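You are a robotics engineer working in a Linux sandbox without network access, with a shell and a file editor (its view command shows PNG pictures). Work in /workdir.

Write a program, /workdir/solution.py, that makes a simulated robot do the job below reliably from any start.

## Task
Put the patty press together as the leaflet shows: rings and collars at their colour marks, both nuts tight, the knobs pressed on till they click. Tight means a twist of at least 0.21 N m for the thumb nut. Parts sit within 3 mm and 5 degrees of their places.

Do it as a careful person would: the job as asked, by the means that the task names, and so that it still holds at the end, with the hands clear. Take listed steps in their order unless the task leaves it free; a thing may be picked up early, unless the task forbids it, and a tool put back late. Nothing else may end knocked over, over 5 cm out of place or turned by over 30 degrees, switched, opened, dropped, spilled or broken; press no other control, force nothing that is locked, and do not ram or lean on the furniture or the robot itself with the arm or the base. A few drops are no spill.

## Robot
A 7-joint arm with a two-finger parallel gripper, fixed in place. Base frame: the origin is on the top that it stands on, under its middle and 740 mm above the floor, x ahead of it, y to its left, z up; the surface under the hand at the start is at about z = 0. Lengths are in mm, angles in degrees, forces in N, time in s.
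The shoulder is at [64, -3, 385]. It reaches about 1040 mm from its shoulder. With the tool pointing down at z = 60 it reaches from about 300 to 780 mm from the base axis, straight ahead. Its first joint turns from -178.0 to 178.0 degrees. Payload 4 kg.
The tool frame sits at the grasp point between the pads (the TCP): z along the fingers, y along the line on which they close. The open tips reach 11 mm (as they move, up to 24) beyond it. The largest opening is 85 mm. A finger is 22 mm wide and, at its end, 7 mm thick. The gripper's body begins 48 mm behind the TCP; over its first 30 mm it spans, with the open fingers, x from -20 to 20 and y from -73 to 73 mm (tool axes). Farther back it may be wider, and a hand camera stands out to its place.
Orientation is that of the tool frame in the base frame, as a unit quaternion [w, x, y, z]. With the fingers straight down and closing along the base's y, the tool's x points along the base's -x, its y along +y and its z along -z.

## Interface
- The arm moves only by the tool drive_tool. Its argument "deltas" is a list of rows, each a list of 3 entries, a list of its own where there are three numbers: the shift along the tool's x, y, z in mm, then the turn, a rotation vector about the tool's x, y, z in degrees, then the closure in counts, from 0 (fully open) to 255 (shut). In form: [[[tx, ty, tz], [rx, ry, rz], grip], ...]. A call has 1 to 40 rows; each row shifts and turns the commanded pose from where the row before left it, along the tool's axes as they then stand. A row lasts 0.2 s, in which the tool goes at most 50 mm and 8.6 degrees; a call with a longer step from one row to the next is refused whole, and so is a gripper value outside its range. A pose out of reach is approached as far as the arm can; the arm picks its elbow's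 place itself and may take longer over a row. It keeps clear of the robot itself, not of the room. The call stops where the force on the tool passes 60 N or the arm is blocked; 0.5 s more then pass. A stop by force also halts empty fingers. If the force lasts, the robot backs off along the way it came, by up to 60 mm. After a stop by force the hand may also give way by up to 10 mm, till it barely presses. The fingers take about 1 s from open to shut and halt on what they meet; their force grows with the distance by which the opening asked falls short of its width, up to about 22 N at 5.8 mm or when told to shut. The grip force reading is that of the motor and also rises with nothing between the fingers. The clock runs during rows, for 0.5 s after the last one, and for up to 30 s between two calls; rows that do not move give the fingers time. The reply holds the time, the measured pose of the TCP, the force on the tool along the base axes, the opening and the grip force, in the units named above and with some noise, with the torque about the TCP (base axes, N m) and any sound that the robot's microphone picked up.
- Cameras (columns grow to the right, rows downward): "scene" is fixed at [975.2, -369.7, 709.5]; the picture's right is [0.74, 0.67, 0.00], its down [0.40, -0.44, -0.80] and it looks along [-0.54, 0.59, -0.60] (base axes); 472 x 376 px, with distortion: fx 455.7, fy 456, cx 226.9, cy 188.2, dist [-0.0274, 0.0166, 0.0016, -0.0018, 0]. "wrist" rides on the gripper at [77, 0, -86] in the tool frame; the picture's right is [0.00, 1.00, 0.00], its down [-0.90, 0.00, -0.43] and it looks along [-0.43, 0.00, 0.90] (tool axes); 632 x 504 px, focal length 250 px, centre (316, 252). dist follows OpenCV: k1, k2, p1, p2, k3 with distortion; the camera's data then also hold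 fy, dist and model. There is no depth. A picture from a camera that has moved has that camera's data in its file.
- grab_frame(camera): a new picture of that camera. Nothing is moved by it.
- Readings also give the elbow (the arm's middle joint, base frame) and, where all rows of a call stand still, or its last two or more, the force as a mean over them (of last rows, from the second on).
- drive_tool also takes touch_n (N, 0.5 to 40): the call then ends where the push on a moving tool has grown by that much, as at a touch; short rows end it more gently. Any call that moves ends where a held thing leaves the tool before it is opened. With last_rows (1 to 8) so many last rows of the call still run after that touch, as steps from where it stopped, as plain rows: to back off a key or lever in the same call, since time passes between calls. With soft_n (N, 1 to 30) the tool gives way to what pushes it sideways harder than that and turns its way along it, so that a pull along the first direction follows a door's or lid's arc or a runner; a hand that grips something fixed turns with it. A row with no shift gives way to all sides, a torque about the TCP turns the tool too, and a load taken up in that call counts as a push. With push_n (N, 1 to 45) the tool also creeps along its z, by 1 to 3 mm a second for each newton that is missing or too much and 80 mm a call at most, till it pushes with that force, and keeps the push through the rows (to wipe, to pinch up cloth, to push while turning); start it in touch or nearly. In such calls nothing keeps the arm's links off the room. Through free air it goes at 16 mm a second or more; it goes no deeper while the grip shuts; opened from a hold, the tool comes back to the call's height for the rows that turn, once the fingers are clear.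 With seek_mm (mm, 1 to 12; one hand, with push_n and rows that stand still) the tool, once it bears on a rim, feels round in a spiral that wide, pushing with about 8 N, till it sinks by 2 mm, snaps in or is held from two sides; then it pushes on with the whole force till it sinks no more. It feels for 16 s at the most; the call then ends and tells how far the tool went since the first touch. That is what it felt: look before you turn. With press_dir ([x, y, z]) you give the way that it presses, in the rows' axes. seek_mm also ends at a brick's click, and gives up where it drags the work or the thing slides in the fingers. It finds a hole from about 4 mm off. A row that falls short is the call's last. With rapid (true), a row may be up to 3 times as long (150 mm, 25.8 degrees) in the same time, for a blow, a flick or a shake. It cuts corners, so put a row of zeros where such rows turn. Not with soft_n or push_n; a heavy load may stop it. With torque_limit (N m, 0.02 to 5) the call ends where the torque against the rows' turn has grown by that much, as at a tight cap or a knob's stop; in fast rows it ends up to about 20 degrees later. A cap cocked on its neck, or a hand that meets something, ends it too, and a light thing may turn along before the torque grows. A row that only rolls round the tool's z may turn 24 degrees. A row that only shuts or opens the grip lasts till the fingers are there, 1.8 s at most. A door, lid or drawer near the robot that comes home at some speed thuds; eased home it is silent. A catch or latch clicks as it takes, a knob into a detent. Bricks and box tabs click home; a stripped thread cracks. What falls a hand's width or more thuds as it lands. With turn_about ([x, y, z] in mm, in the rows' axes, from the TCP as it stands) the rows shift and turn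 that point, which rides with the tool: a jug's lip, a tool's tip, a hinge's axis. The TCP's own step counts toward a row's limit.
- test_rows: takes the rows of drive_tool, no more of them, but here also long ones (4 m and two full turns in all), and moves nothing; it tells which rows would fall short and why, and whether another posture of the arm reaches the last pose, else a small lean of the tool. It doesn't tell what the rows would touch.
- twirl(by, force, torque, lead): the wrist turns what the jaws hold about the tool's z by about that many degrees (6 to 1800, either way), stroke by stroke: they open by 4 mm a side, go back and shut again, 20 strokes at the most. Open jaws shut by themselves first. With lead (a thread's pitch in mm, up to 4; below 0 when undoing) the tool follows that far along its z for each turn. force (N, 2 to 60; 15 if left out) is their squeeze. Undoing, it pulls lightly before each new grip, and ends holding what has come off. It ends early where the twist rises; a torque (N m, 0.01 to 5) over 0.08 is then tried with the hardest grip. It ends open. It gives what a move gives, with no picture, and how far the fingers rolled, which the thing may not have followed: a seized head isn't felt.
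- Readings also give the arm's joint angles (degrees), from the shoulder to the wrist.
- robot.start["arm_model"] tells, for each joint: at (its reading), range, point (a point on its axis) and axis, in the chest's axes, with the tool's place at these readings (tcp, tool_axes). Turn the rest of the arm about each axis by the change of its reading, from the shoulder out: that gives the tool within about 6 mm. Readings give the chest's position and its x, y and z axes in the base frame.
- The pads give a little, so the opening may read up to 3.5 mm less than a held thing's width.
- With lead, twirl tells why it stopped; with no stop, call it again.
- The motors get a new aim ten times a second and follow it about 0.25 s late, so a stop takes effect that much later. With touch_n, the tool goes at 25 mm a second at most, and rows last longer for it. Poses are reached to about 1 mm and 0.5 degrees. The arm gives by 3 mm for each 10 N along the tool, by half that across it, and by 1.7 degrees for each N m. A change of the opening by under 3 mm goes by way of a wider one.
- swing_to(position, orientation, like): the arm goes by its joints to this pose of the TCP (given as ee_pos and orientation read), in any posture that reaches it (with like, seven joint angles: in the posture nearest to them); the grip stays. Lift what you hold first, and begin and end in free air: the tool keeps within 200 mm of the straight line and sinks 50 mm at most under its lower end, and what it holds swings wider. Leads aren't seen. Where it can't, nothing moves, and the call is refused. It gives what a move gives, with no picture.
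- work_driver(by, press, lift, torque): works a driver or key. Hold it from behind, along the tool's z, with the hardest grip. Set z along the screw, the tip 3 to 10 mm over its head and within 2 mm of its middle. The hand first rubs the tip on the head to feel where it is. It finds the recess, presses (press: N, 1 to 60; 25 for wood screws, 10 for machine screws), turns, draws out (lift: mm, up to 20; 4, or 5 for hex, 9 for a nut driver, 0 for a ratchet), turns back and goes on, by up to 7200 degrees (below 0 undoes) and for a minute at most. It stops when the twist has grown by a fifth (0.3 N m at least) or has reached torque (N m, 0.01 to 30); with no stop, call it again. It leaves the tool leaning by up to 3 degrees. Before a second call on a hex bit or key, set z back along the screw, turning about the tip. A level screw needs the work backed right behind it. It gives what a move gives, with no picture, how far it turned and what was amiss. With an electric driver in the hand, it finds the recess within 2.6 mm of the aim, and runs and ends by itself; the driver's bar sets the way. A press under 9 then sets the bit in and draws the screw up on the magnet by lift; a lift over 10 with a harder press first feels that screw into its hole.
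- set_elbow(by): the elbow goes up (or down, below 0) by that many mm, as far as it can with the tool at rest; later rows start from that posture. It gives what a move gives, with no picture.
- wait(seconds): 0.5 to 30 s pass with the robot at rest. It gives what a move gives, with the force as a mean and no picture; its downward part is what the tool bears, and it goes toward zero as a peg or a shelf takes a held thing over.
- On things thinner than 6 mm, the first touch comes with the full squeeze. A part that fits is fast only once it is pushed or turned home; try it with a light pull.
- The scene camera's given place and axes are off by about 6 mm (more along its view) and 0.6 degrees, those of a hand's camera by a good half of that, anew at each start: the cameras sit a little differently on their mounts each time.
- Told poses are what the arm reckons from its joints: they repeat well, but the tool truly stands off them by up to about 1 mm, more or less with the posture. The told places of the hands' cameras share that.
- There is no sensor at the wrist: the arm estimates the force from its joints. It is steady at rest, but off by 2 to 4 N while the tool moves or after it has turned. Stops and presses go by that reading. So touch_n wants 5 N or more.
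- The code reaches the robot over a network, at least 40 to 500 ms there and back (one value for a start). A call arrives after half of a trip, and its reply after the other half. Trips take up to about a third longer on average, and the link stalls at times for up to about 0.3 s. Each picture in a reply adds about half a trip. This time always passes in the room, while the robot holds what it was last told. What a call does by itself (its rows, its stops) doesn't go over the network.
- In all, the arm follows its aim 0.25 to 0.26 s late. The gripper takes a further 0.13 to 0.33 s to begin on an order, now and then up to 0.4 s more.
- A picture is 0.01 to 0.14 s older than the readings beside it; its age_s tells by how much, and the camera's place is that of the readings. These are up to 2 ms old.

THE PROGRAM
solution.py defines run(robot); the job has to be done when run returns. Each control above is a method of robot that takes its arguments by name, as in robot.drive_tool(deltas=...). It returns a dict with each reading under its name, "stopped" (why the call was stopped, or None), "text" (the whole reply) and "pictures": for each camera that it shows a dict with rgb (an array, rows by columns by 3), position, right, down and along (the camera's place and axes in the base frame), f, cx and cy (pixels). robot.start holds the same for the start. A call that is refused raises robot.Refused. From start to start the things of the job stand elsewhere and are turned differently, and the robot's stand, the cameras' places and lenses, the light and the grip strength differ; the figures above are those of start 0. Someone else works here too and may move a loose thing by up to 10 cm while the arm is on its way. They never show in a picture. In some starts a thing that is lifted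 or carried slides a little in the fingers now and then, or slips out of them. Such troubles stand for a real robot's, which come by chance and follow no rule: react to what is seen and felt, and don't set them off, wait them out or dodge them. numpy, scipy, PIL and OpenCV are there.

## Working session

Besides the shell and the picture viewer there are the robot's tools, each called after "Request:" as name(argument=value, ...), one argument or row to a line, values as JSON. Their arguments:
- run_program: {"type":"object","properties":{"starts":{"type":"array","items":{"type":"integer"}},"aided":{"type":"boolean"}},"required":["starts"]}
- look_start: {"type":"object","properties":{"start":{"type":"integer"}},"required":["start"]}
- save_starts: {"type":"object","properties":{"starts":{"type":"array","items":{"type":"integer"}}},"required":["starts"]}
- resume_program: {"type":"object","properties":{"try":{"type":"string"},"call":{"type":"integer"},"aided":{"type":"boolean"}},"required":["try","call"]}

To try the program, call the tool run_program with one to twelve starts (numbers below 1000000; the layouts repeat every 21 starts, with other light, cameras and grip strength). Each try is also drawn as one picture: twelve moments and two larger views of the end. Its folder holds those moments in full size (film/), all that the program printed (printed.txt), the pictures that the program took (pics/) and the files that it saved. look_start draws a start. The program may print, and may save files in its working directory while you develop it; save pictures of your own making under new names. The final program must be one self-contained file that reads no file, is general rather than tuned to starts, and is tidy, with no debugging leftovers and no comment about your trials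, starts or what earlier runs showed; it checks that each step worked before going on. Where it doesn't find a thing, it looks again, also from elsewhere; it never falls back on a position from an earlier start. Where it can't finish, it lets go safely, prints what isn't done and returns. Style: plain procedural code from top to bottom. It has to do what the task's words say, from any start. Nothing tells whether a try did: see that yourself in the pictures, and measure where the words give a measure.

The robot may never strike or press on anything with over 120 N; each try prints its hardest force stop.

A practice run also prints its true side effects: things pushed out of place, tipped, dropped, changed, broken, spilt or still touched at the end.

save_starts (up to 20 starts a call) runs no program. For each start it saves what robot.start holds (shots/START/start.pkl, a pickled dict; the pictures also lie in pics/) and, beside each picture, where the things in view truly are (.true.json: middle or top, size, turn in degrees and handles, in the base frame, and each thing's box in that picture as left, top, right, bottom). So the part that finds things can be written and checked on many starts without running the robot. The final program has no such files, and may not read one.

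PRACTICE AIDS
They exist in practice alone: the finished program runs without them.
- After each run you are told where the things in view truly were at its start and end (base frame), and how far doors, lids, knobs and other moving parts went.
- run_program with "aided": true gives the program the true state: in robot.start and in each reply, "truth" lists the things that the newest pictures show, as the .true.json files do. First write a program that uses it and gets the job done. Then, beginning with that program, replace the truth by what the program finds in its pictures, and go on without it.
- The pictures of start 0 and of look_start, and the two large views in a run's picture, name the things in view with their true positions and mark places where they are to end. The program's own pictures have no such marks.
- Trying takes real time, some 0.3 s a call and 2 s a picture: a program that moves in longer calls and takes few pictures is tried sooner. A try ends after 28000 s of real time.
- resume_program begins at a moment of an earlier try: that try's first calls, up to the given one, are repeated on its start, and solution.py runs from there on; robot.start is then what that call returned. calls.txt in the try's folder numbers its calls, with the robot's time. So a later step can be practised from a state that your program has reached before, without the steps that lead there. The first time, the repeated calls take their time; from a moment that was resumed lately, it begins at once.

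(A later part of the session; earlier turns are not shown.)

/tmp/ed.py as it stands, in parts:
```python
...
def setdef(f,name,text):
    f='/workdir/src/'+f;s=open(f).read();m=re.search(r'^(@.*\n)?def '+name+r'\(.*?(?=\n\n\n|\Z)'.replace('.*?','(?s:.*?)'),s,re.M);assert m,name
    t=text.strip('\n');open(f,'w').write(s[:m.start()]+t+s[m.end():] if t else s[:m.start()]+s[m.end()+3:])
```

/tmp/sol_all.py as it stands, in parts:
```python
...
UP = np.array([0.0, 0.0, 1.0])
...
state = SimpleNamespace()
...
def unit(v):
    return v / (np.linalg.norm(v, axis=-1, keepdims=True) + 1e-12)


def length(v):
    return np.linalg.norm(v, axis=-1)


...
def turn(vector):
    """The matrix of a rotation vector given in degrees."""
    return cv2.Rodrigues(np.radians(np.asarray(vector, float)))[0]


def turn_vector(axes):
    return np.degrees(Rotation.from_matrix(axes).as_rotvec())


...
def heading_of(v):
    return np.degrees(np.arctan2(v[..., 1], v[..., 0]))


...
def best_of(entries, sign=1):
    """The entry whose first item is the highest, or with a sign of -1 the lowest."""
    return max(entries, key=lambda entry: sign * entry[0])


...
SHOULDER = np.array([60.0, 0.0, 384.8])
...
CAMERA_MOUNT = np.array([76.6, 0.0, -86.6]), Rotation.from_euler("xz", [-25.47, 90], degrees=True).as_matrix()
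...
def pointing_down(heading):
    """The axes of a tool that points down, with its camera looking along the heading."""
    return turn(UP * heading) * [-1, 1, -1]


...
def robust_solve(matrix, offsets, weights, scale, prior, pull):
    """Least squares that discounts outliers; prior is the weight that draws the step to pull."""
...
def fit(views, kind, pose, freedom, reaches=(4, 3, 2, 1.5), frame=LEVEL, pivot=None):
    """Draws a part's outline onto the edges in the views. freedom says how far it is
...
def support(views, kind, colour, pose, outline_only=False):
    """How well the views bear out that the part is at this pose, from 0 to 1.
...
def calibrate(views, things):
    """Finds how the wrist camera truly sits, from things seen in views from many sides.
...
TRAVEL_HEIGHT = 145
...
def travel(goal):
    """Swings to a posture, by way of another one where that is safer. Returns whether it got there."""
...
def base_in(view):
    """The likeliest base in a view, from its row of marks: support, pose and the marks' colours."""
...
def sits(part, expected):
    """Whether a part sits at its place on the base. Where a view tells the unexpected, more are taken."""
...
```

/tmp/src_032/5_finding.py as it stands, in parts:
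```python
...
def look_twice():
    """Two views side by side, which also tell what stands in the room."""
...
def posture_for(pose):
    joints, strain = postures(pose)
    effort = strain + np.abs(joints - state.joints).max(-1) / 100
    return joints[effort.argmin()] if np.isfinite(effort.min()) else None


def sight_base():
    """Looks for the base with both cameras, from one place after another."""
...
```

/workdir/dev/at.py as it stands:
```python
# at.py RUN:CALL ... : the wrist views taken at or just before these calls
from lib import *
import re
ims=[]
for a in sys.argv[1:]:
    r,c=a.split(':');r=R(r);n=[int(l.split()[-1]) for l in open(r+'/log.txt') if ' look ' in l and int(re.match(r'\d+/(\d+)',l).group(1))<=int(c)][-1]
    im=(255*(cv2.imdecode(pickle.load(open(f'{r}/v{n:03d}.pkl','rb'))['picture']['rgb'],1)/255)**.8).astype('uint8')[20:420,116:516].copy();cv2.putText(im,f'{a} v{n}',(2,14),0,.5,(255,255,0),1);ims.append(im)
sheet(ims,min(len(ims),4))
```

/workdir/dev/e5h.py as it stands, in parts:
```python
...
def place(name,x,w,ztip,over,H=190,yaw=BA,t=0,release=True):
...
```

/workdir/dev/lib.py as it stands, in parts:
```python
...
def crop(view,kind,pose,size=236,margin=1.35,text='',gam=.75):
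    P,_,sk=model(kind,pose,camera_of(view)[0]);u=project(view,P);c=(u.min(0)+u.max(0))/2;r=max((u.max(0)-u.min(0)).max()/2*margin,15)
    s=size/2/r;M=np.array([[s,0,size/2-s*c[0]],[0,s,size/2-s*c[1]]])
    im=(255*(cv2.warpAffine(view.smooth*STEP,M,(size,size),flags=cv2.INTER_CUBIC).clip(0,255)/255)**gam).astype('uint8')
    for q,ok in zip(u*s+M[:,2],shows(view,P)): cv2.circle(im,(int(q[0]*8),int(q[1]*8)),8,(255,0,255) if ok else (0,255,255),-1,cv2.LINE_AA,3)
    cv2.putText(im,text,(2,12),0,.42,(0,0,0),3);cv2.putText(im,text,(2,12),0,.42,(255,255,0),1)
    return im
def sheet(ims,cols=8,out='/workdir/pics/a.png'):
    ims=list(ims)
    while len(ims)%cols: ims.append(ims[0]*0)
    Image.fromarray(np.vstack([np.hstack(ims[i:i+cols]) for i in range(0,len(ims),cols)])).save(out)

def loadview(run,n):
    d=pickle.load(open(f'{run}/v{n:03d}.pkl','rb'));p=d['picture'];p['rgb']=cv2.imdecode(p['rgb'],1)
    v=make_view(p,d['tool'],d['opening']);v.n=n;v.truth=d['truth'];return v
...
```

```bash
cd /workdir && cat src/2_vision.py
```

```text
# ---------------------------------------------------------------- pictures

TINTS = ("red", "yellow", "green", "blue", "black", "pale", "steel")

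# Views keep their images as whole numbers, in these fractions of a unit.
STEP = np.float32(0.01)


def camera_axes(picture):
    u, _, v = np.linalg.svd(np.array([picture["right"], picture["down"], picture["along"]], float).T)
    return u @ v


def colour_masks(rgb):
    """Which pixels have which tints, a bit for each, with the colour cast taken out."""
    sample = rgb[::4, ::4].reshape(-1, 3)
    grey = sample[(sample.min(1) > 0.72 * sample.max(1)) & (sample.min(1) > 60) & (sample.max(1) < 245)]
    white = np.median(grey, 0) if len(grey) > 100 else np.full(3, 150, np.float32)
    r, g, b = np.moveaxis((rgb + 4) / (white + 4), -1, 0)
    most, least = np.maximum(np.maximum(r, g), b), np.minimum(np.minimum(r, g), b)
    masks = dict(red=(r > 1.45 * g) & (r > 1.4 * b) & (g - b < 0.35 * (r - b)),
                 yellow=(r > 1.35 * b) & (g - b > 0.45 * (r - b)) & (g < 1.12 * r),
                 green=(g > 1.2 * r) & (g > 1.1 * b),
                 blue=(b > 1.35 * r) & (b > 1.08 * g) & (b - r > 0.1),
                 black=(most < 0.75) & (most - least < 0.16),
                 pale=(most > 0.3) & (least > 0.7 * most))
    masks["black"] |= cv2.dilate(masks["black"].astype(np.uint8), np.ones((7, 7))).astype(bool) & masks["yellow"]
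    masks["steel"] = masks["pale"] | masks["blue"] & (least > 0.5 * most)
    return sum(masks[name].astype(np.uint8) << bit for bit, name in enumerate(TINTS))


def edge_field(smooth):
    """Edge direction at twice its angle, with a strength that levels off at 1,
    and the squared contrast of an edge that just stands out from the grain."""
    gx, gy = cv2.Scharr(smooth, -1, 1, 0) / 32, cv2.Scharr(smooth, -1, 0, 1) / 32
    field = np.dstack([(gx * gx - gy * gy).sum(2), 2 * (gx * gy).sum(2)])
    power = (gx * gx + gy * gy).sum(2)
    faint = 7 + 3 * np.median(power)
    floor = 1.3 * faint + 0.15 * cv2.dilate(power, np.ones((5, 5)))
    return cv2.GaussianBlur(field / (power + floor)[..., None], (0, 0), 0.8), faint


def make_view(picture, tool=None, opening=85.0):
    """A picture made ready for measuring. A wrist picture comes with the tool's pose."""
    smooth = cv2.GaussianBlur(np.asarray(picture["rgb"], np.float32), (0, 0), 0.6)
    field, faint = edge_field(smooth)
    view = SimpleNamespace(smooth=np.round(smooth / STEP).astype(np.int16), faint=faint,
                           field=np.round(field / STEP).astype(np.int16),
                           colours=colour_masks(smooth), clear=np.zeros(smooth.shape[:2], np.uint8),
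                           tool=tool, told=(np.array(picture["position"], float), camera_axes(picture)),
                           focal=picture["f"], centre=np.array([picture["cx"], picture["cy"]], float))
    view.clear[4:-4, 4:-4] = 1
    if tool is None:
        return view
    return hiding(view, [to_world(tool, grid(*box.T)) for box in hand_boxes(opening)[:7]])


def camera_of(view):
    return view.told if view.tool is None else compose(view.tool, state.mount)


def project(view, points):
    local = to_local(camera_of(view), points)
    return local[..., :2] / np.maximum(local[..., 2:], 1) * view.focal + view.centre


def rays_of(view, pixels):
    flat = (np.asarray(pixels, float) - view.centre) / view.focal
    return np.concatenate([flat, np.ones_like(flat[..., :1])], -1) @ camera_of(view)[1].T


def on_level(view, pixels, z):
    eye, rays = camera_of(view)[0], rays_of(view, pixels)
    return eye + rays * (z - eye[2]) / np.minimum(rays[..., 2:], -1e-3)


def sample(image, pixels, how=cv2.INTER_LINEAR):
    """The image's values at any array of pixels; zero outside it."""
    count = pixels.size // 2
    padded = np.zeros((count // 256 + 1, 256, 2), np.float32)
    padded.reshape(-1, 2)[:count] = pixels.reshape(-1, 2)
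    values = cv2.remap(image, padded, None, how).reshape((-1,) + image.shape[2:])
    return values[:count].reshape(pixels.shape[:-1] + image.shape[2:])


def shows(view, points):
    return sample(view.clear, project(view, points), cv2.INTER_NEAREST) > 0


def tinted(view, colour):
    """The pixels that show this colour."""
    return cv2.min(view.colours & (1 << TINTS.index(colour)), view.clear)


def hiding(view, bodies):
    """The view without the pixels that these convex bodies cover."""
    clear = view.clear.copy()
    for points in bodies:
        hull = cv2.convexHull(np.clip(project(view, points), -3000, 3000).astype(np.int32))
        cv2.fillConvexPoly(clear, hull, 0)
        cv2.polylines(clear, [hull], True, 0, 3)
    return SimpleNamespace(**{**vars(view), "clear": clear})


# ---------------------------------------------------------------- fitting outlines

def outline_pixels(view, points, tangents):
    pixels = project(view, points)
    along = unit(project(view, points + 0.1 * tangents) - pixels)
    return pixels, np.stack([-along[..., 1], along[..., 0]], -1)


def doubled(normals):
    """Directions at twice their angle, to be held against a view's edge field."""
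    x, y = normals.T
    return np.c_[x * x - y * y, 2 * x * y].astype(np.float32) * STEP


def nearest_edges(view, kind, pose, reach):
    """For each edge point that shows: the point, how its picture moves across the edge for
    each mm that it moves, the offset in pixels to the nearest like edge, and that edge's weight."""
    eye, axes = camera_of(view)
    points, tangents, _ = model(kind, pose, eye)
    keep = shows(view, points)
    points = points[keep]
    if not len(points):
        return points, points, np.zeros(0), np.zeros(0)
    pixels, normals = outline_pixels(view, points, tangents[keep])
    steps = np.arange(-reach - 1.5, reach + 1.6, 0.5)
    line = pixels[:, None] + steps[:, None] * normals[:, None]
    side = (normals[:, ::-1] * [1, -1])[:, None]
    left, mid, right = (sample(view.smooth, line + s * side, cv2.INTER_CUBIC) * STEP for s in (-1, 0, 1))
    profile = (left + 2 * mid + right) / 4
    across = length(profile[:, 2:] - profile[:, :-2])
    a, b, c = across[:, :-2], across[:, 1:-1], across[:, 2:]
    peak = (b > a) & (b >= c) & (b > length(right - left)[:, 2:-2] * 0.9)
    weight = peak * b * b / (b * b + view.faint + 0.1 * b.max(1, keepdims=True) ** 2)
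    offset = steps[2:-2] + 0.25 * (a - c) / np.minimum(a - 2 * b + c, -1e-6) * peak
    best = np.arange(len(points)), (weight * np.exp(-0.7 * (offset / reach) ** 2)).argmax(1)
    local = to_local((eye, axes), points)
    slope = np.c_[normals, -dot(normals, local[:, :2]) / local[:, 2]] * view.focal / local[:, 2:]
    return points, slope @ axes.T, offset[best], weight[best]


def robust_solve(matrix, offsets, weights, scale, prior, pull):
    """Least squares that discounts outliers; prior is the weight that draws the step to pull."""
    step = np.zeros(matrix.shape[1])
    for width in (3, 1.5, 1, 1):
        w = weights / (1 + ((offsets - matrix @ step) / (width * scale)) ** 2) ** 2
        step = np.linalg.solve(matrix.T @ (matrix * w[:, None]) + np.diag(prior),
                               matrix.T @ (w * offsets) + prior * pull)
    return step


def nudged(pose, pivot, step):
    """The pose shifted by step[:3] and turned about the pivot by step[3:]."""
    rotation = turn(step[3:])
    return pivot + step[:3] + rotation @ (pose[0] - pivot), rotation @ pose[1]


def motion_rows(points, slopes, pivot):
    return np.c_[slopes, np.radians(np.cross(points - pivot, slopes))]


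def fit(views, kind, pose, freedom, reaches=(4, 3, 2, 1.5), frame=LEVEL, pivot=None):
    """Draws a part's outline onto the edges in the views. freedom says how far it is
    likely to be off along and about the axes of frame."""
    prior = 1 / np.maximum(np.array(freedom, float), 1e-3) ** 2
    basis = np.kron(np.eye(2), frame)
    total = np.zeros(6)
    for reach in reaches:
        about = middle_of(kind, pose) if pivot is None else pivot
        edges = [nearest_edges(view, kind, pose, reach) for view in views]
        points, slopes, offsets, weights = map(np.concatenate, zip(*edges))
        step = robust_solve(motion_rows(points, slopes, about) @ basis, offsets, weights, reach / 2, prior, -total)
        pose, total = nudged(pose, about, basis @ step), total + step
    return pose


def support(views, kind, colour, pose, outline_only=False):
    """How well the views bear out that the part is at this pose, from 0 to 1.
    A stem, a brass core and the bridge's holes have to show on their own, unless the bridge is on its side."""
    edge = tint = count = 0.0
    cores = []
    for view in views:
        points, _, offsets, weights = nearest_edges(view, kind, pose, 1.5)
        every, _, skin = model(kind, pose, camera_of(view)[0])
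        skin = skin[shows(view, skin)]
        if len(points) and (len(skin) or not colour):
            share, hits = len(points) / len(every), weights * np.exp(-(offsets / 1.1) ** 2)
            edge += share * hits.mean()
            tint += share * (np.mean(sample(tinted(view, colour), project(view, skin))) if colour else 1)
            count += share
            core = hits[length(to_local(pose, points) * [kind in SHAPES, 1, 0]) < 8]
            cores += [core.mean()] if len(core) > len(every) / 8 else []
    edge /= max(count, 0.3)
    if kind == "bridge" and abs(pose[1][2, 2]) < 0.5:
        edge *= 0.75
    elif kind in ("bridge", *LOOKALIKES.values()) and not outline_only:
        edge = min(edge, 1.05 * np.mean(sorted(cores)[len(cores) // 2:] or [0]))
    return edge * np.interp(tint / max(count, 1e-6), (0.8, 0.98) if kind == "sleeve" else (0, 0.75), (0, 1))


def shifted_pixels(pixels, moves):
    rows = np.tile(moves.astype(np.float32), len(pixels)) + pixels.astype(np.float32).ravel()
    return rows.reshape(len(moves), -1, 2)


def match(view, kind, colour, pose, shifts):
    """A quick score for the part at each of many small shifts from a pose."""
    points, tangents, skin = model(kind, pose, camera_of(view)[0])
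    thin = 1 + len(points) // 70
    pixels, normals = outline_pixels(view, points[::thin], tangents[::thin])
    wanted, middle = doubled(normals), middle_of(kind, pose)
    moves = project(view, middle + shifts) - project(view, middle)
    edge = sample(view.field, shifted_pixels(pixels, moves)).reshape(len(shifts), -1) @ wanted.ravel() / len(pixels)
    tint = sample(tinted(view, colour), shifted_pixels(project(view, skin[::2]), moves)).mean(1)
    return edge * np.minimum(1, tint / 0.7)


def calibrate(views, things):
    """Finds how the wrist camera truly sits, from things seen in views from many sides.
    things lists (kind, pose, freedom); their bettered poses are returned."""
    poses = [pose for _, pose, _ in things]
    prior = 1 / np.maximum(np.concatenate([[3, 3, 3, 0.4, 0.4, 0.4]] + [f for _, _, f in things]), 1e-3) ** 2
    for reach in (7, 5, 4, 3, 2, 1.5, 1.5):
        rows = []
        for view, (k, (kind, _, _)) in product(views, enumerate(things)):
            points, slopes, offsets, weights = nearest_edges(view, kind, poses[k], reach)
            block = np.zeros((len(points), len(prior)))
            block[:, :6] = -motion_rows(points, slopes, camera_of(view)[0]) @ np.kron(np.eye(2), view.tool[1])
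            block[:, 6 * k + 6:6 * k + 12] = motion_rows(points, slopes, poses[k][0])
            rows.append((block, offsets, weights))
        step = robust_solve(*map(np.concatenate, zip(*rows)), reach / 2, prior, 0)
        state.mount = nudged(state.mount, state.mount[0], step[:6])
        poses = [nudged(pose, pose[0], step[6 * k + 6:6 * k + 12]) for k, pose in enumerate(poses)]
    return poses
```

```bash
cd /workdir/dev && python at.py '032*317:4' '032*317:8' '032*317:12' '032*317:16' '032*318:334' '032*318:348' '032*318:364' '032*318:379'
```

```text
(no output)
```

View /workdir/pics/a.png

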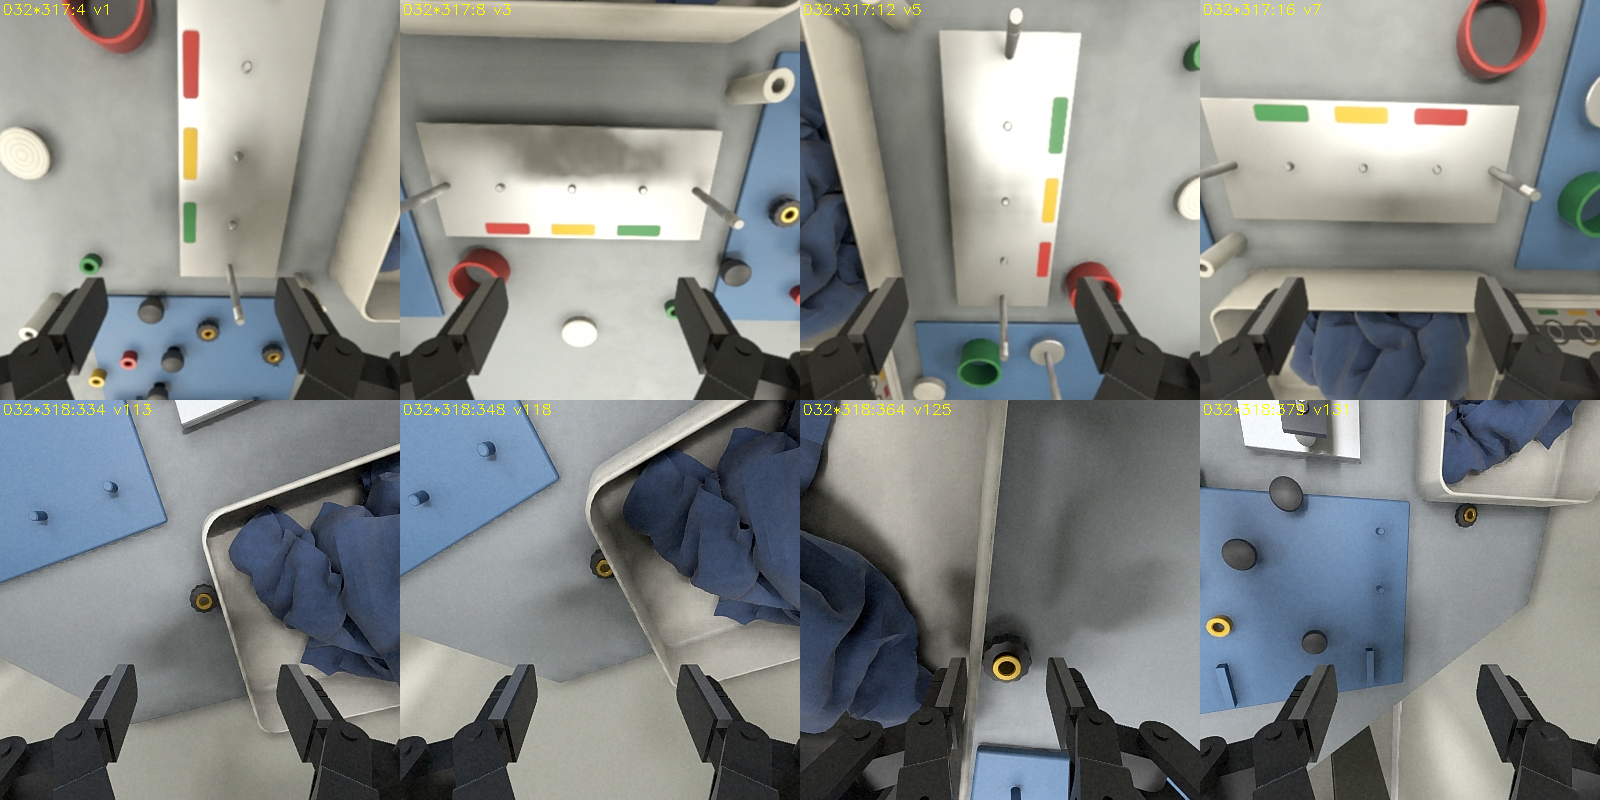

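```bash
cd /workdir/dev && cat > t50.py <<'E'
from lib import *
cv2.setNumThreads(1)
for r in sorted(sum([glob.glob('/workdir/runs/'+g) for g in sys.argv[1].split(',')],[])):
    try: V=[loadview(r,k) for k in range(1,9)]
    except Exception as e: continue
    state.mount=CAMERA_MOUNT
    B=[base_in(v) for v in V[::2]]
    score,pose,order=best_of(B)
    if pose is None: print(r,'none');continue
    pose = fit(V, "base", pose, [9, 9, 0, 0, 0, 3], (12, 9, 7))
    b=calibrate(V, [("base", pose, [9, 9, 0, 0, 0, 9])])[0]
    s1=support(V,'base',None,b);m1=state.mount
    b2=calibrate(V, [("base", b, [9, 9, 0, 0, 0, 9])])[0]
    print(r[-12:],np.array([x[0] for x in B]),f'{s1:.2f}',m1[0]-CAMERA_MOUNT[0],turn_vector(m1[1]@CAMERA_MOUNT[1].T),f'again {support(V,"base",None,b2):.2f}',state.mount[0]-m1[0],flush=True)
    if len(sys.argv)>2: state.mount=m1;sheet([crop(v,'base',b,400,1.1,gam=1) for v in V],4)
E
python t50.py '032*' ; python t50.py '032*317' x
```

```text
032_start315 [0.61 0.59 0.5  0.69] 0.81 [ 1.13  0.94 -2.29] [ 0.41 -0.38 -0.51] again 0.81 [ 0.  0. -0.]
032_start316 [0.53 0.4  0.46 0.5 ] 0.76 [-4.41  1.01  5.58] [ 0.17  0.01 -0.01] again 0.76 [-0.  0. -0.]
032_start317 [0.59 0.56 0.52 0.58] 0.37 [-5.04 -3.37 -4.36] [-0.58  0.86 -0.49] again 0.38 [ 1.21  0.25 -0.06]
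032_start318 [0.8  0.73 0.78 0.71] 0.78 [-2.07 -3.07  1.54] [-0.   -0.36  0.09] again 0.78 [-0.  0. -0.]
032_start319 [0.4  0.41 0.4  0.45] 0.78 [-2.71  2.89 11.91] [ 0.11 -0.19  0.2 ] again 0.78 [-0.    0.01  0.  ]
032_start320 [0.65 0.53 0.65 0.61] 0.77 [-0.11 -1.9   3.12] [-0.21 -0.17 -0.34] again 0.77 [ 0. -0.  0.]
032_start321 [0.82 0.85 0.83 0.79] 0.81 [-0.15  1.94 -0.13] [ 0.14  0.2  -0.36] again 0.81 [-0.  0.  0.]
032_start322 [0.81 0.81 0.77 0.85] 0.80 [ 0.42  0.29 -0.17] [-0.19 -0.12  0.28] again 0.80 [ 0. -0.  0.]
032_start323 [0.73 0.67 0.75 0.72] 0.78 [-1.85 -2.78  1.32] [-0.03  0.01  0.17] again 0.78 [0. 0. 0.]
032_start324 [0.79 0.83 0.83 0.82] 0.77 [ 5.55 -2.15  0.23] [-0.2  -0.27  0.59] again 0.77 [ 0. -0.  0.]
032_start325 [0.   0.71 0.6  0.68] 0.73 [-1.69  4.94  1.68] [-0.11 -0.12 -0.21] again 0.73 [0.01 0.   0.  ]
032_start317 [0.59 0.56 0.52 0.58] 0.37 [-4.86 -3.41 -4.37] [-0.58  0.82 -0.47] again 0.38 [ 1.06  0.27 -0.05]
```

View /workdir/pics/a.png

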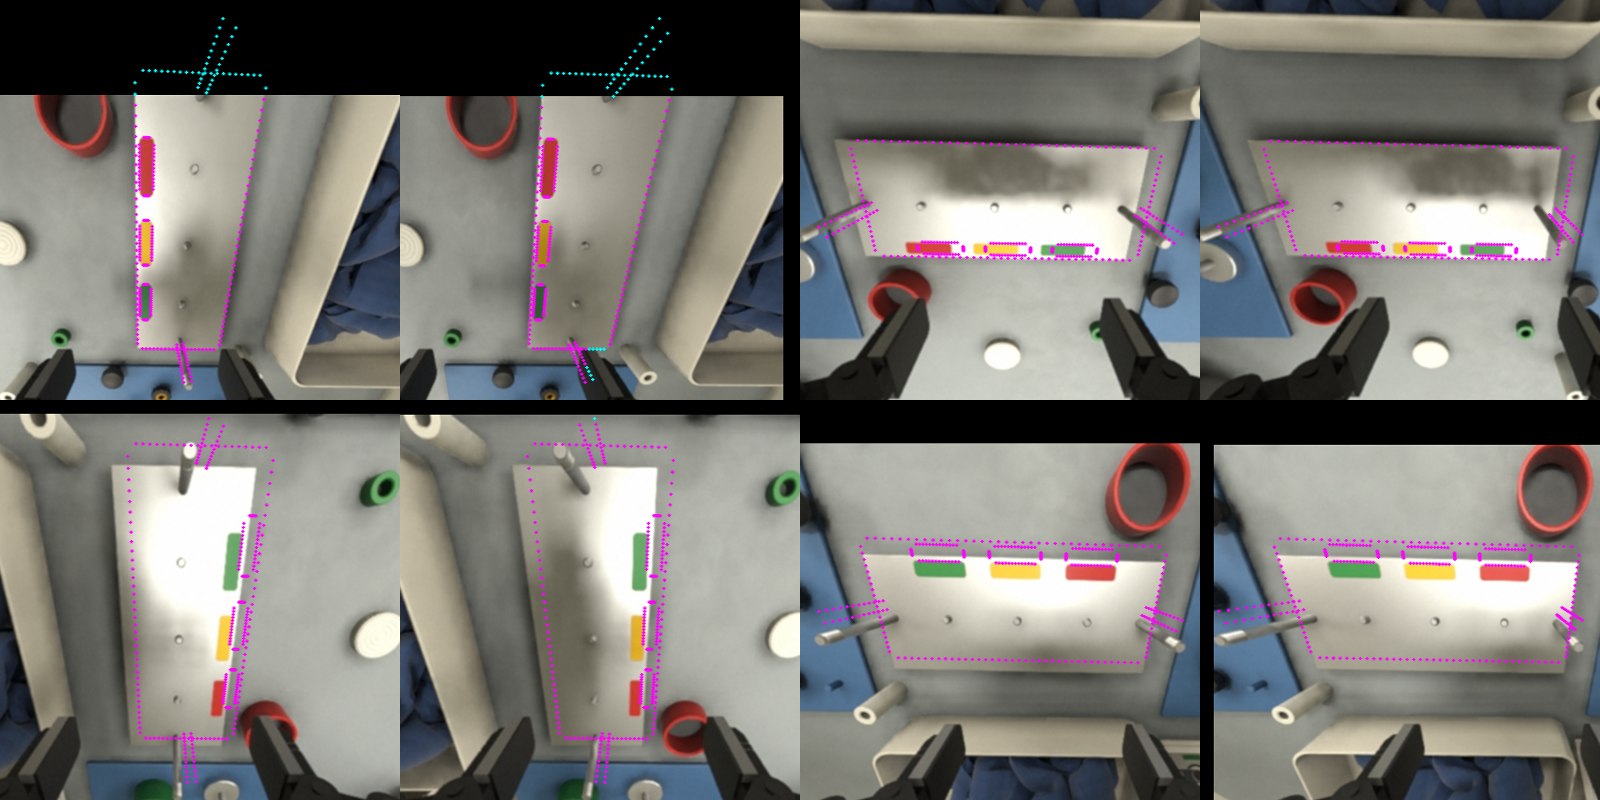

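```bash
cd /workdir/dev && cat ed.py && python - <<'E'
from ed import *
setdef('5_finding.py','measure_base','''def calibrate_on_base(views):
    """Finds the base's pose and how the camera truly sits. First the camera is shifted on its mount
    until the views roughly agree on the base's place. Returns whether they all bear out the result."""
    state.mount = CAMERA_MOUNT
    sightings = [(*base_in(view), view.tool[1]) for view in views]
    sightings = [entry for entry in sightings if entry[0] > 0.2]
    if len(sightings) < 3:
        return False
    _, (place, axes), state.marks, _ = best_of(sightings)
    rows = np.vstack([np.c_[np.eye(2), -tool_axes[:2, :2]] for *_, tool_axes in sightings])
    offsets = np.concatenate([(pose[0] - place)[:2] for _, pose, _, _ in sightings])
    shifts = robust_solve(rows, offsets, np.ones(len(rows)), 8, np.full(4, 0.01), 0)
    state.mount = CAMERA_MOUNT[0] + np.r_[shifts[2:], 0], CAMERA_MOUNT[1]
    state.base = calibrate(views, [("base", (place + np.r_[shifts[:2], 0], axes), [9, 9, 0, 0, 0, 9])])[0]
    return support(views, "base", None, state.base) > 0.55


def measure_base():
    """Looks at the base from all sides. Returns the views."""
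    for _ in range(3):
        sight_base()
        inward = heading_of(SHOULDER - state.base[0])
        views = []
        for roll in np.array([135, 45, -45, -135]) * (1 if state.joints[6] > 0 else -1):
            above = state.base[0] + turn(UP * inward) @ [0, roll / 2.5, TRAVEL_HEIGHT + 15]
            posture = posture_for((above, pointing_down(inward + roll)))
            if posture is not None and travel(posture):
                views += look_twice()
        if len(views) > 4 and calibrate_on_base(views):
            return views
    raise RuntimeError("the base could not be measured")
''')
E
cat > t51.py <<'E'
from lib import *
import lib
cv2.setNumThreads(1)
M0=CAMERA_MOUNT;rng=np.random.default_rng(1)
for r in sorted(sum([glob.glob('/workdir/runs/'+g) for g in sys.argv[1].split(',')],[])):
    try: V=[loadview(r,k) for k in range(1,9)]
    except Exception as e: continue
    lib.CAMERA_MOUNT=M0;t=time.time()
    ok=calibrate_on_base(V);m=state.mount;b=state.base;s=support(V,'base',None,b);t=time.time()-t
    out=[]
    for k in range(6):
        d=unit(rng.normal(size=3))*(12 if k<3 else 18);lib.CAMERA_MOUNT=(m[0]+d,turn(rng.normal(0,.4,3))@m[1])
        o=calibrate_on_base(V);e=length(state.base[0]-b[0])+length(state.mount[0]-m[0])
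        out.append('.' if o and e<.5 else f'[{o} {e:.1f} {d.round()} {support(V,"base",None,state.base):.2f}]')
    print(r[-12:],ok,f'{s:.2f} {t:.1f}s',m[0]-M0[0],turn_vector(m[1]@M0[1].T),''.join(out),flush=True)
E
python t51.py '032*' > /tmp/a.txt & python t51.py '030*' > /tmp/b.txt; wait; cat /tmp/a.txt /tmp/b.txt
```

```text
import re,sys
def rep(f,a,b,n=1):
    f='/workdir/src/'+f;s=open(f).read();assert s.count(a)>=1,(f,a);assert n!=1 or s.count(a)==1,('many',a);open(f,'w').write(s.replace(a,b))
def setdef(f,name,text):
    f='/workdir/src/'+f;s=open(f).read();m=re.search(r'^(@.*\n)?def '+name+r'\(.*?(?=\n\n\n|\Z)'.replace('.*?','(?s:.*?)'),s,re.M);assert m,name
    t=text.strip('\n');open(f,'w').write(s[:m.start()]+t+s[m.end():] if t else s[:m.start()]+s[m.end()+3:])
032_start315 True 0.81 0.4s [ 1.14  0.94 -2.29] [ 0.41 -0.38 -0.51] ......
032_start316 True 0.76 0.4s [-4.41  1.01  5.58] [ 0.17  0.01 -0.01] ......
032_start317 True 0.76 0.3s [ 3.95  3.7  -3.98] [-0.42  0.23 -0.24] ......
032_start318 True 0.78 0.3s [-2.04 -3.06  1.54] [-0.   -0.37  0.09] ......
032_start319 True 0.78 0.3s [-2.71  2.89 11.91] [ 0.11 -0.19  0.2 ] ......
032_start320 True 0.77 0.4s [-0.12 -1.9   3.12] [-0.21 -0.17 -0.33] ......
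032_start321 True 0.81 0.4s [-0.15  1.94 -0.13] [ 0.13  0.2  -0.36] ......
032_start322 True 0.80 0.5s [ 0.42  0.28 -0.17] [-0.2  -0.12  0.28] ......
032_start323 True 0.78 0.4s [-1.85 -2.78  1.32] [-0.03  0.01  0.17] ......
032_start324 True 0.77 0.4s [ 5.56 -2.15  0.23] [-0.2  -0.27  0.59] ......
032_start325 True 0.73 0.3s [-1.69  4.94  1.68] [-0.11 -0.12 -0.21] ......
030_start232 True 0.77 0.4s [-4.75  2.34  7.13] [-0.11 -0.11  0.04] ......
030_start233 True 0.79 0.4s [ 0.16  5.28 -2.53] [-0.02 -0.33 -0.18] ......
030_start234 True 0.72 0.4s [-2.33 -0.2   5.36] [ 0.04 -0.03 -0.08] ......
030_start235 True 0.76 0.4s [ 5.68  0.83 -3.77] [ 0.14 -0.33 -0.22] ......
030_start237 True 0.79 0.4s [-0.08 -0.24  4.12] [-0.45  0.29  0.05] ..[False 89.2 [ -6.   1. -10.] 0.51]...
030_start238 True 0.81 0.4s [ 2.25  0.51 -0.48] [-0.37  0.19 -0.  ] ......
030_start241 True 0.77 0.5s [-0.01 -0.47  2.83] [ 0.23 -0.24 -0.35] ......
030_start243 True 0.80 0.4s [ 0.77 -0.1  -1.75] [0.01 0.14 0.17] ......
030_start244 True 0.78 0.4s [ 3.04 -1.79 -0.87] [ 0.33 -0.07 -0.12] ......
030_start247 True 0.76 0.4s [-3.64 -2.78 -1.23] [ 0.51 -0.38  0.07] ......
030_start248 True 0.78 0.4s [-2.7   5.43  7.84] [-0.06 -0.07 -0.06] ......
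030_start249 True 0.74 0.4s [ 1.53  0.2  -1.67] [-0.18  0.03  0.55] ......
```

```bash
cd /workdir && cat src/3_room.py src/4_moving.py src/7_planning.py
```

```text
# ---------------------------------------------------------------- what is known of the room

CELL, MAP_CELLS, MAP_CORNER = 2.0, 850, np.array([-650.0, -850.0])
MARGINS = {2: 200.0, 4: 8.0, 8: 2.0, 16: 0.6}
TRAVEL_HEIGHT = 145


def cells_of(points):
    index = np.clip((points[..., :2] - MAP_CORNER) / CELL, 0, MAP_CELLS - 1).astype(int)
    return index[..., 0], index[..., 1]


def bodies(without=None):
    """Kind and pose of the base, of the parts on it and of the loose parts."""
    if state.base is None:
        return []
    return ([("base", state.base)]
            + [(part.kind, compose(state.base, part.pose)) for part in state.fitted if part is not without]
            + [(part.kind, part.pose) for part in state.loose if part is not without])


def height_maps(without=None):
    """For each margin, the height below which something is within that margin."""
    heights = (state.board_votes > 0).astype(np.float32) * BOARD_TOP
    points = np.vstack([to_world(pose, surface(kind, CELL)) for kind, pose in bodies(without)]
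                       + [state.clutter] + state.bumps[-2:])
    np.maximum.at(heights, cells_of(points), points[:, 2])
    return {margin: cv2.dilate(heights + (heights > BOARD_TOP) * np.float32(margin * 0.7),
                               cv2.getStructuringElement(cv2.MORPH_ELLIPSE, (margin + 1, margin + 1)))
            for margin in MARGINS}


def crowding(maps, points, under_plate=False):
    """A cost for bringing each set of points straight down to where they are."""
    cells = cells_of(points)
    depths = {margin: (maps[margin][cells] - points[..., 2]).max(-1) for margin in MARGINS}
    gap = stand_gap(points if under_plate else np.maximum(points, [-np.inf, -np.inf, STAND[1, 2]])).min(-1)
    return (sum(cost * (depths[margin] > 0) * (1 + depths[margin] / 50) for margin, cost in MARGINS.items())
            + np.interp(gap, (3, 5, 10, 20), (200, 14, 4, 0)))


def free_area():
    """The sides of the area that the robot and the parts take up."""
    known = [state.start, SHOULDER + [0, -80, 0], np.r_[POLE, 0]] + state.visited
    extents = dict(base=grid(POSTS, (-50, 50), [0]), bridge=grid(POSTS, [0], [0]))
    for kind, pose in bodies():
        known += list(to_world(pose, extents.get(kind, [UP * height_of(kind) / 2])))
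    return ConvexHull(np.array(known)[:, :2], qhull_options="QJ").equations


def overreach(points, inset=0):
    """How far points are beyond a border round the area in which things were first found. A wall may be there."""
    sides = free_area() if state.area is None else state.area
    return np.maximum((points[..., :2] @ sides[:, :2].T + sides[:, 2]).max(-1) - state.border + inset, 0)


def hand_overreach(poses):
    corners = np.vstack([grid(*box.T) for box in hand_boxes(60)[6:]] + [circle(62, -HAND, 50)[:, :3]])
    return overreach(carried(poses, corners * [0.92, 0.92, 1])).max(-1)


def in_sight(maps, eyes, points):
    """Whether nothing tall stands between each eye and each point."""
    probes = points[:, None] + (eyes[..., None, None, :] - points[:, None]) * np.geomspace(0.07, 0.9, 14)[:, None]
    return ((maps[8][cells_of(probes)] < np.maximum(probes[..., 2], 60)) & (stand_gap(probes) > 5)).all(-1)


def without_robot(view):
    """The view without the stand and its pole."""
    eye, axes = camera_of(view)
    pole = np.vstack([circle(POLE_RADIUS + 3, z, 20)[:, :3] for z in range(100, 700, 20)]) + np.r_[POLE, 0]
    ahead = [points[(points - eye) @ axes[:, 2] > 25] for points in (box_points(*STAND, 25), pole)]
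    return hiding(view, [points for points in ahead if len(points)])


def stereo_points(views):
    """Points on whatever has texture, from two views side by side."""
    left, right = sorted(views, key=lambda view: dot(view.tool[0], views[0].tool[1][:, 1]))
    (eye, axes), other = camera_of(left), camera_of(right)[0]
    common = turn_onto(axes[:, 0], unit(other - eye)) @ axes
    rows, columns = left.clear.shape
    flat = (np.dstack(np.meshgrid(np.arange(columns), np.arange(rows))) - left.centre) / left.focal
    rays = np.dstack([flat, np.ones((rows, columns))]) @ common.T
    pixels = [project(view, camera_of(view)[0] + 100 * rays) for view in (left, right)]
    greys = [np.pad(sample(view.smooth.mean(2) * STEP, p).astype(np.uint8), ((0, 0), (96, 0)))
             for view, p in zip((left, right), pixels)]
    matcher = cv2.StereoSGBM_create(0, 96, 5, 200, 1200, 1, 31, 15, 150, 1)
    shift = matcher.compute(*greys)[:, 96:] / 16
    across, down = (np.abs(cv2.Sobel(greys[0], cv2.CV_32F, *order))[:, 96:] for order in ((1, 0), (0, 1)))
    good = (across > 28) & (across > 0.45 * down) & (shift > 14)
    points = eye + rays[good] * (left.focal * length(other - eye) / shift[good])[:, None]
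    for view in (left, right):
        clear = cv2.erode(without_robot(view).clear, np.ones((13, 21)))
        points = points[sample(clear, project(view, points), cv2.INTER_NEAREST) > 0]
    return points


def note_room(left, right):
    """Adds the boards and the clutter that two views show to what is known."""
    points = stereo_points([left, right])
    points = points[(points[:, 2] > 28) & (points[:, 2] < 300) & (length(points[:, :2] - SHOULDER[:2]) > 200)]
    if len(points) > 12:
        points = points[cKDTree(points).query(points, [12])[0][:, 0] < 8]
        state.clutter = np.unique(np.vstack([state.clutter, np.round(points / 3) * 3]), axis=0)
    drop_parts_from_clutter()
    index = grid(*[np.arange(max(i - 170, 0), min(i + 170, MAP_CELLS)) for i in cells_of(left.tool[0])]).astype(int)
    spots = np.c_[MAP_CORNER + (index + 0.5) * CELL, np.full(len(index), BOARD_TOP)]
    blue = sample(tinted(left, "blue"), project(left, spots), cv2.INTER_NEAREST)
    weight = shows(without_robot(left), spots) * (300 / length(spots - camera_of(left)[0])) ** 3
    state.board_votes[index[:, 0], index[:, 1]] += weight * (blue - 0.3)


def drop_parts_from_clutter():
    """Takes the known parts and stray specks out of the clutter."""
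    for kind, pose in bodies():
        footprint = cKDTree(to_world(pose, surface(kind, 8.0))[:, :2])
        gaps = footprint.query(state.clutter[:, :2], distance_upper_bound=30)[0]
        state.clutter = state.clutter[gaps > (14 if kind in SHAPES else 22)]
    if len(state.clutter):
        state.clutter = state.clutter[cKDTree(state.clutter).query(state.clutter, [28])[0][:, 0] < 45]


# ---------------------------------------------------------------- moving

def note(reply):
    """Keeps the readings of a reply."""
    w, x, y, z = reply["orientation"]
    state.tool = np.array(reply["ee_pos"], float), Rotation.from_quat([x, y, z, w]).as_matrix()
    state.joints, state.opening = np.array(reply["joint angles"], float), reply["gripper_width"]
    state.heard += " " + str(reply.get("heard") or "")
    return reply


def counts_for(opening):
    return int(np.clip(round((85.5 - opening) / 0.336), 0, 255))


def raised(pose, by):
    return pose[0] + UP * np.asarray(by)[..., None], pose[1]


def drive(goal, step=30.0, **options):
    """Takes the tool straight to a pose. Returns whether it got there without a stop."""
    start = state.aim
    shift, rotation = goal[0] - start[0], turn_vector(start[1].T @ goal[1])
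    count = int(max(length(shift) / step, length(rotation) / 6)) + 1
    rows = [[(shift / count @ start[1] @ turn(rotation * k / count)).tolist(), (rotation / count).tolist(), state.grip]
            for k in range(count)]
    for first in range(0, count, 40):
        stopped = note(state.robot.drive_tool(deltas=rows[first:first + 40], **options))["stopped"]
        if stopped:
            break
    arrived = not stopped and length(state.tool[0] - goal[0]) < 4
    on_line = start[0] + unit(shift) * dot(state.tool[0] - start[0], unit(shift))
    if arrived:
        state.aim = goal
    elif length(rotation) < 1 and length(on_line - state.tool[0]) < 2:
        state.aim = on_line, goal[1]
    else:
        state.aim = state.tool
    return arrived


def set_opening(opening):
    """Opens or closes the fingers; 0 shuts them with their whole force."""
    state.grip = counts_for(opening) if opening else 255
    note(state.robot.drive_tool(deltas=[[[0, 0, 0], [0, 0, 0], state.grip]]))


def swing(joints, retreat=True):
    """Takes the arm by its joints to a posture. Returns whether it got there.
    Where the arm meets something, it goes back and from then on keeps farther from where walls may be."""
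    before = present_posture()
    place, axes = (a[0] for a in arm_at(joints[None])[2])
    x, y, z, w = Rotation.from_matrix(axes).as_quat().tolist()
    reply = state.robot.swing_to(position=place.tolist(), orientation=[w, x, y, z], like=joints.tolist())
    stopped = note(reply)["stopped"]
    arrived = not stopped and length(state.tool[0] - place) < 4 and length(turn_vector(state.tool[1].T @ axes)) < 2
    state.aim = (place, axes) if arrived else state.tool
    if not arrived and "left the tool" not in (stopped or "") and retreat:
        state.border = max(state.border - 15, 0)
        swing(before, False)
    return arrived


def present_posture():
    joints = postures(state.aim)[0]
    return joints[length(joints - state.joints).argmin()]


def load_points(spacing):
    """Points on the hand and on what it holds, in the tool's axes."""
    points = hand_points(round(min(state.opening, 85)), spacing)
    return np.vstack([points, to_world(state.held.pose, surface(state.held.kind, 8.0))]) if state.held else points


def route_risk(maps, routes):
    """A cost for the detour and for what the arm comes near when it swings through each row of postures."""
    along, legs = np.linspace(0, 1, 10)[:, None], np.diff(routes, axis=1)
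    elbow, wrist, poses = arm_at((routes[:, :-1, None] + legs[:, :, None] * along).reshape(-1, 7))
    points, places = carried(poses, load_points(12.0)), poses[0].reshape(-1, len(along), 3)
    straight = places[:, :1] + (places[:, -1:] - places[:, :1]) * along
    dangers = np.stack([3 * (np.maximum(maps[16][cells_of(points)] + 10, 125) - points[..., 2]).max(-1),
                        2 * (117 - pole_gap(elbow, wrist)), 3 * (30 - stand_gap(points).min(-1)),
                        hand_overreach(poses) - 16, overreach(elbow) / 8, length(places - straight).ravel() - 170,
                        (straight[..., 2].min(1, keepdims=True) - places[..., 2]).ravel() - 35])
    dangers = np.maximum(dangers, 0).reshape(len(dangers), len(routes), -1)
    detour = np.abs(legs).max(2).sum(1) - np.abs(legs.sum(1)).max(1)
    return (dangers.max(2) - dangers[..., [0, -1]].max(2)).sum(0) + detour / 15 + legs.shape[1]


def route(maps, goal, refusals):
    """The postures by way of which the arm swings most safely to a goal; more of them are tried while the risk is high.
    After refusals, other ways get their turn."""
    start = present_posture()
    found = [(route_risk(maps, np.array([[start, goal]]))[0] + 1000 * refusals, [start, goal])]
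    for count, bearable in ((1, 4), (1, 15), (2, 20), (2, 30), (3, 40)):
        if best_of(found, -1)[0] > bearable:
            risk, way = np.inf, np.linspace(start, goal, count + 2)
            for spread in (2, 1.5, 1, 0.7, 0.4):
                routes = np.tile(way, (90, 1, 1))
                scatter = state.random.uniform(0, spread, (90, count, 1)) * [12, 9, 12, 14, 12, 16, 35]
                routes[:, 1:-1] = state.random.normal(way[1:-1], scatter).clip(JOINT_RANGE[0] + 12, JOINT_RANGE[1] - 8)
                risks = route_risk(maps, routes) + state.random.uniform(0, 3 * refusals, 90)
                risk, way = best_of([(risk, way), *zip(risks, routes)], -1)
                if risk < bearable + 2 * refusals:
                    break
            found.append((risk, way))
    return best_of(found, -1)[1][1:]


def rise():
    """Lifts the hand and its load to where they can travel: straight up, once clear of the robot's plate."""
    tips = to_world(state.aim, UP * 18)
    out = way_out(tips, state.aim[1])
    if tips[2] < STAND[0, 2] and length(out) > 2:
        drive((state.aim[0] + UP * 15 + out, state.aim[1]), 10)
    lack = TRAVEL_HEIGHT - to_world(state.aim, load_points(12.0))[:, 2].min()
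    return lack < 4 or drive(raised(state.aim, lack), 25)


def travel(goal):
    """Swings to a posture, by way of another one where that is safer. Returns whether it got there."""
    maps = height_maps()
    for refusals in range(24):
        try:
            if state.joints[5] < 0:
                swing(np.maximum(state.joints, JOINT_RANGE[0] + 10), False)
            return all(swing(leg) for leg in route(maps, goal, refusals))
        except state.robot.Refused:
            continue
    return False


def look():
    """A new view from the wrist camera."""
    picture = state.robot.grab_frame(camera="wrist")["pictures"]["wrist"]
    return make_view(picture, (state.tool[0], camera_axes(picture) @ CAMERA_MOUNT[1].T), state.opening)


# ---------------------------------------------------------------- choosing a grip

# Width, middle of the wall that can be gripped, height of a grip from above, and its depth in the fingers.
GRIPS = dict(disc=(46, 5.5, 7, 4), ring=(56, 16, 24, 8), plunger=(10, 35, 68, 10), sleeve=(20, 29, 48, 10),
             bridge=(32, 5, 5, 5), nut=(29.3, 10, 11, 5), collar=(22, 7, 9, 5), knob=(30.5, 17.5, 17.5, 6.5))

# When they lie on their side, some parts can also be gripped across two flat faces, and small ones any way round.
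THICKNESS = dict(disc=11, plunger=10, bridge=10, ring=32)
PLAY = 12
LEANS = (0, 7, 15, 24, 34, 45, 55, 65, 77, 90, 103, 115, 125, 135, 146, 165, 180)
OUT_OF_THE_QUESTION = 150


@lru_cache(None)
def grips(kind):
    """The ways to grip a part, easiest first. pose is the tool's in the part's axes, lean its angle
    from the part's axis, and pad the middle of the grip in the tool's axes."""
    width, middle, height, depth = GRIPS[kind]
    holds = []
    for lean, along in product({side * lean for lean in LEANS for side in (1, -1)}, range(-24, 37, 12)):
        level = middle + (height - middle) * np.cos(np.radians(lean)) + along
        if along == 0 or middle > 25 and 15 < level < height + 6:
            holds.append((abs(lean) / 3.5 + abs(along) / 3, abs(lean), width, UP * level, turn([0, lean, 0])))
        elif kind == "bridge" and along > 20:
            holds.append((abs(lean) / 3.5 + along, abs(lean), width, np.array([along, 0, middle]), turn([0, lean, 0])))
    if kind in THICKNESS:
        rim = np.array([0, 5 - radius_of(kind), THICKNESS[kind] / 2])
        holds.append((40, 90, THICKNESS[kind], rim, turn([90, 0, 0])))
    for twist, lean in product((0, 30, -30, 60, -60), (0, 20, -20)) if kind in COMPACT else ():
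        axes = turn([90, 0, 0]) @ turn(UP * twist) @ turn([0, lean, 0])
        extent = (surface(kind, 2.0) - UP * height_of(kind) / 2) @ axes[:, 1]
        contact = UP * height_of(kind) / 2 + axes[:, 1] * (extent.max() + extent.min()) / 2
        holds.append((50 + abs(twist) / 4 + abs(lean) / 5, 90, round(np.ptp(extent)), contact, axes))
    found = []
    for (cost, lean, span, contact, axes), less, aside in product(holds, (0, 0.5, 1), (0, -5, 5, -8, 8)):
        axes, pad = axes @ pointing_down(0), np.array([aside, 0, tip_depth(span) - depth + less * (depth - 1.5)])
        found.append(SimpleNamespace(cost=cost + 5 * less ** 2 + 3 * less + abs(aside) ** 3 / 50, lean=lean,
                                     width=span, pad=pad, pose=(contact - axes @ pad, axes)))
    return sorted(found, key=lambda grip: grip.cost)


def spun(kind, pose):
    """All the poses at which a part is just as it is at this one."""
    ends = [pose, flipped(kind, pose)] if kind in SYMMETRIC else [pose]
    return stacked([(place, axes @ turn(UP * angle)) for place, axes in ends
                    for angle in range(0, 360, 180 if kind == "bridge" else 9)])


def way_out(place, axes):
    """The shift, square to the fingers, that takes what is at this place clear of the robot's plate."""
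    away = (place - np.clip(place, STAND[0] + 40, STAND[1] - 40)) * [1, 1, 0]
    away = unit(away) * np.maximum(42 - length((place - np.clip(place, *STAND))[..., None, :2]), 0)
    return away - axes[..., 1] * dot(axes[..., 1], away)[..., None]


def meets_head(axes, grip):
    """For a plunger with each of these axes, whether the fingers meet its head on the way down to a grip."""
    hand, across = hand_points(grip.width + PLAY, 4.0), grip.pose[1][:, 1]
    back = axes[:, 2] - across * (axes[:, 2] @ across)[:, None]
    probes = to_world(grip.pose, hand[hand[:, 2] > -60]) + back[:, None, None] * np.arange(0, 45, 5)[:, None, None]
    return ((length(probes[..., :2]) < radius_of("plunger") + 3) & (np.abs(probes[..., 2] - 5) < 8)).any((1, 2))


def reaching(maps, kind, poses, grip):
    """What it costs the arm to hold a part at each of these poses with this grip, coming from above,
    and its postures over them at the height of travel."""
    places, axes = carried(poses, grip.pose[0][None])[:, 0], poses[1] @ grip.pose[1]
    slant, skew = angle_between(axes[:, :, 2], -UP), np.abs(axes[:, 2, 1])
    cost = np.where((slant < 66.5) & (skew < 0.6), (skew / 0.2) ** 2 + (np.maximum(slant - 35, 0) / 6) ** 2, np.inf)
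    body = carried(poses, np.vstack(convex_pieces(kind)))
    hand = np.vstack([hand_points(grip.width + PLAY, 4.0), finger_tips(grip.width)])
    cost += np.interp((axes[:, 2] @ hand.T).min(1) + places[:, 2], (0, 0.5, 2.5), (OUT_OF_THE_QUESTION, 8, 0))
    out, joints = way_out(body.mean(1), axes), np.zeros((len(cost), 7))
    keep = cost < OUT_OF_THE_QUESTION
    if keep.any():
        tools = places[keep], axes[keep]
        beyond = np.maximum(hand_overreach(tools) - overreach(body[keep]).max(1), 0)
        cost[keep] += crowding(maps, carried(tools, hand), out.any()) + np.minimum((beyond / 8) ** 2, beyond * 0.8)
        if kind == "plunger":
            cost[keep] += OUT_OF_THE_QUESTION * meets_head(poses[1][keep], grip)
        if out.any():
            points = carried(raised(tools, 15), np.vstack([hand, to_local(grip.pose, surface(kind))]))
            cost[keep] += crowding(maps, points + out[keep, None])
        keep = cost < OUT_OF_THE_QUESTION
    if keep.any():
        lifts = np.linspace(0, TRAVEL_HEIGHT - body[..., 2].min(), 3)[:, None]
        every, strain = postures(raised((places[keep] + out[keep] * (lifts[..., None] > 0), axes[keep]), lifts))
        strain = strain.max(0) + np.maximum(np.ptp(every, axis=0).max(-1) - 45, 0)
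        cost[keep] += strain.min(1)
        joints[keep] = every[-1, np.arange(len(strain)), strain.argmin(1)]
    return cost, joints


def way_cost(start, goal):
    return np.abs(goal - start).max(-1) / 60


def best_move(parts, targets, most_lean=180, bound=OUT_OF_THE_QUESTION):
    """The easiest way to pick one of these parts up so that it can be put at one of the target poses.
    None if all ways cost more than the bound."""
    best = None
    for part in parts:
        maps, poses = height_maps(part), spun(part.kind, part.pose)
        tilts = [angle_between(axes[:, :, 2], UP) for _, axes in (poses, targets)]
        for grip in grips(part.kind):
            if grip.lean > most_lean or grip.cost > bound - 2 or max(np.abs(t - grip.lean).min() for t in tilts) > 66:
                continue
            picks, joints = reaching(maps, part.kind, poses, grip)
            picks += grip.cost + way_cost(state.joints, joints)
            picks += sum(25 * np.exp(-length(joints - tried) / 40) for tried in state.tried[:-1])
            if picks.min() < bound - 2:
                puts, ends = reaching(maps, part.kind, targets, grip)
                picks += (puts + way_cost(joints[:, None], ends)).min(1)
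                k = picks.argmin()
                if picks[k] < bound - 1:
                    bound = picks[k]
                    best = SimpleNamespace(cost=bound, part=part, pose=(poses[0][k], poses[1][k]), grip=grip,
                                           joints=joints[k], targets=targets)
    return best


def best_put(targets):
    """The posture from which the held part is best put at one of the target poses, and that pose; or None."""
    grip = SimpleNamespace(width=state.held.grip.width, pose=invert(state.held.pose))
    cost, joints = reaching(height_maps(), state.held.kind, targets, grip)
    k = (cost + way_cost(state.joints, joints)).argmin()
    return (joints[k], (targets[0][k], targets[1][k])) if cost[k] < OUT_OF_THE_QUESTION else None


def free_spots(kind, tilt):
    """Poses for a part just above the bare table, in easy reach and as far from all else as can be."""
    room = cv2.distanceTransform((height_maps()[2] == 0).astype(np.uint8), cv2.DIST_L2, 5) * CELL
    spots = SHOULDER * [1, 1, 0] + grid(np.arange(-640, 641, 10), np.arange(-640, 641, 10), [0])
    room = np.minimum(room[cells_of(spots)], stand_gap(spots + UP * STAND[1, 2]) - 30)
    merit = (np.minimum(room, 150 if kind == "bridge" else 75) - overreach(spots, state.border)
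             - np.abs(length(spots - SHOULDER * [1, 1, 0]) - 380) / 5 - length(spots - state.base[0]) / 20)
    spins = [0] if not tilt else [90, 270] if kind == "bridge" else [0, 90, 180, 270]
    turns = [turn(UP * heading) @ turn([0, tilt, 0]) @ turn(UP * spin)
             for heading in range(0, 360, 15) for spin in spins]
    poses = []
    while not poses or len(poses) < 3 * len(turns) and room[merit.argmax()] > (140 if kind == "bridge" else 45):
        spot = spots[merit.argmax()]
        poses += [resting(kind, axes, spot, 3) for axes in turns]
        merit[length(spots - spot) < 90] = -np.inf
    return stacked(poses)
```

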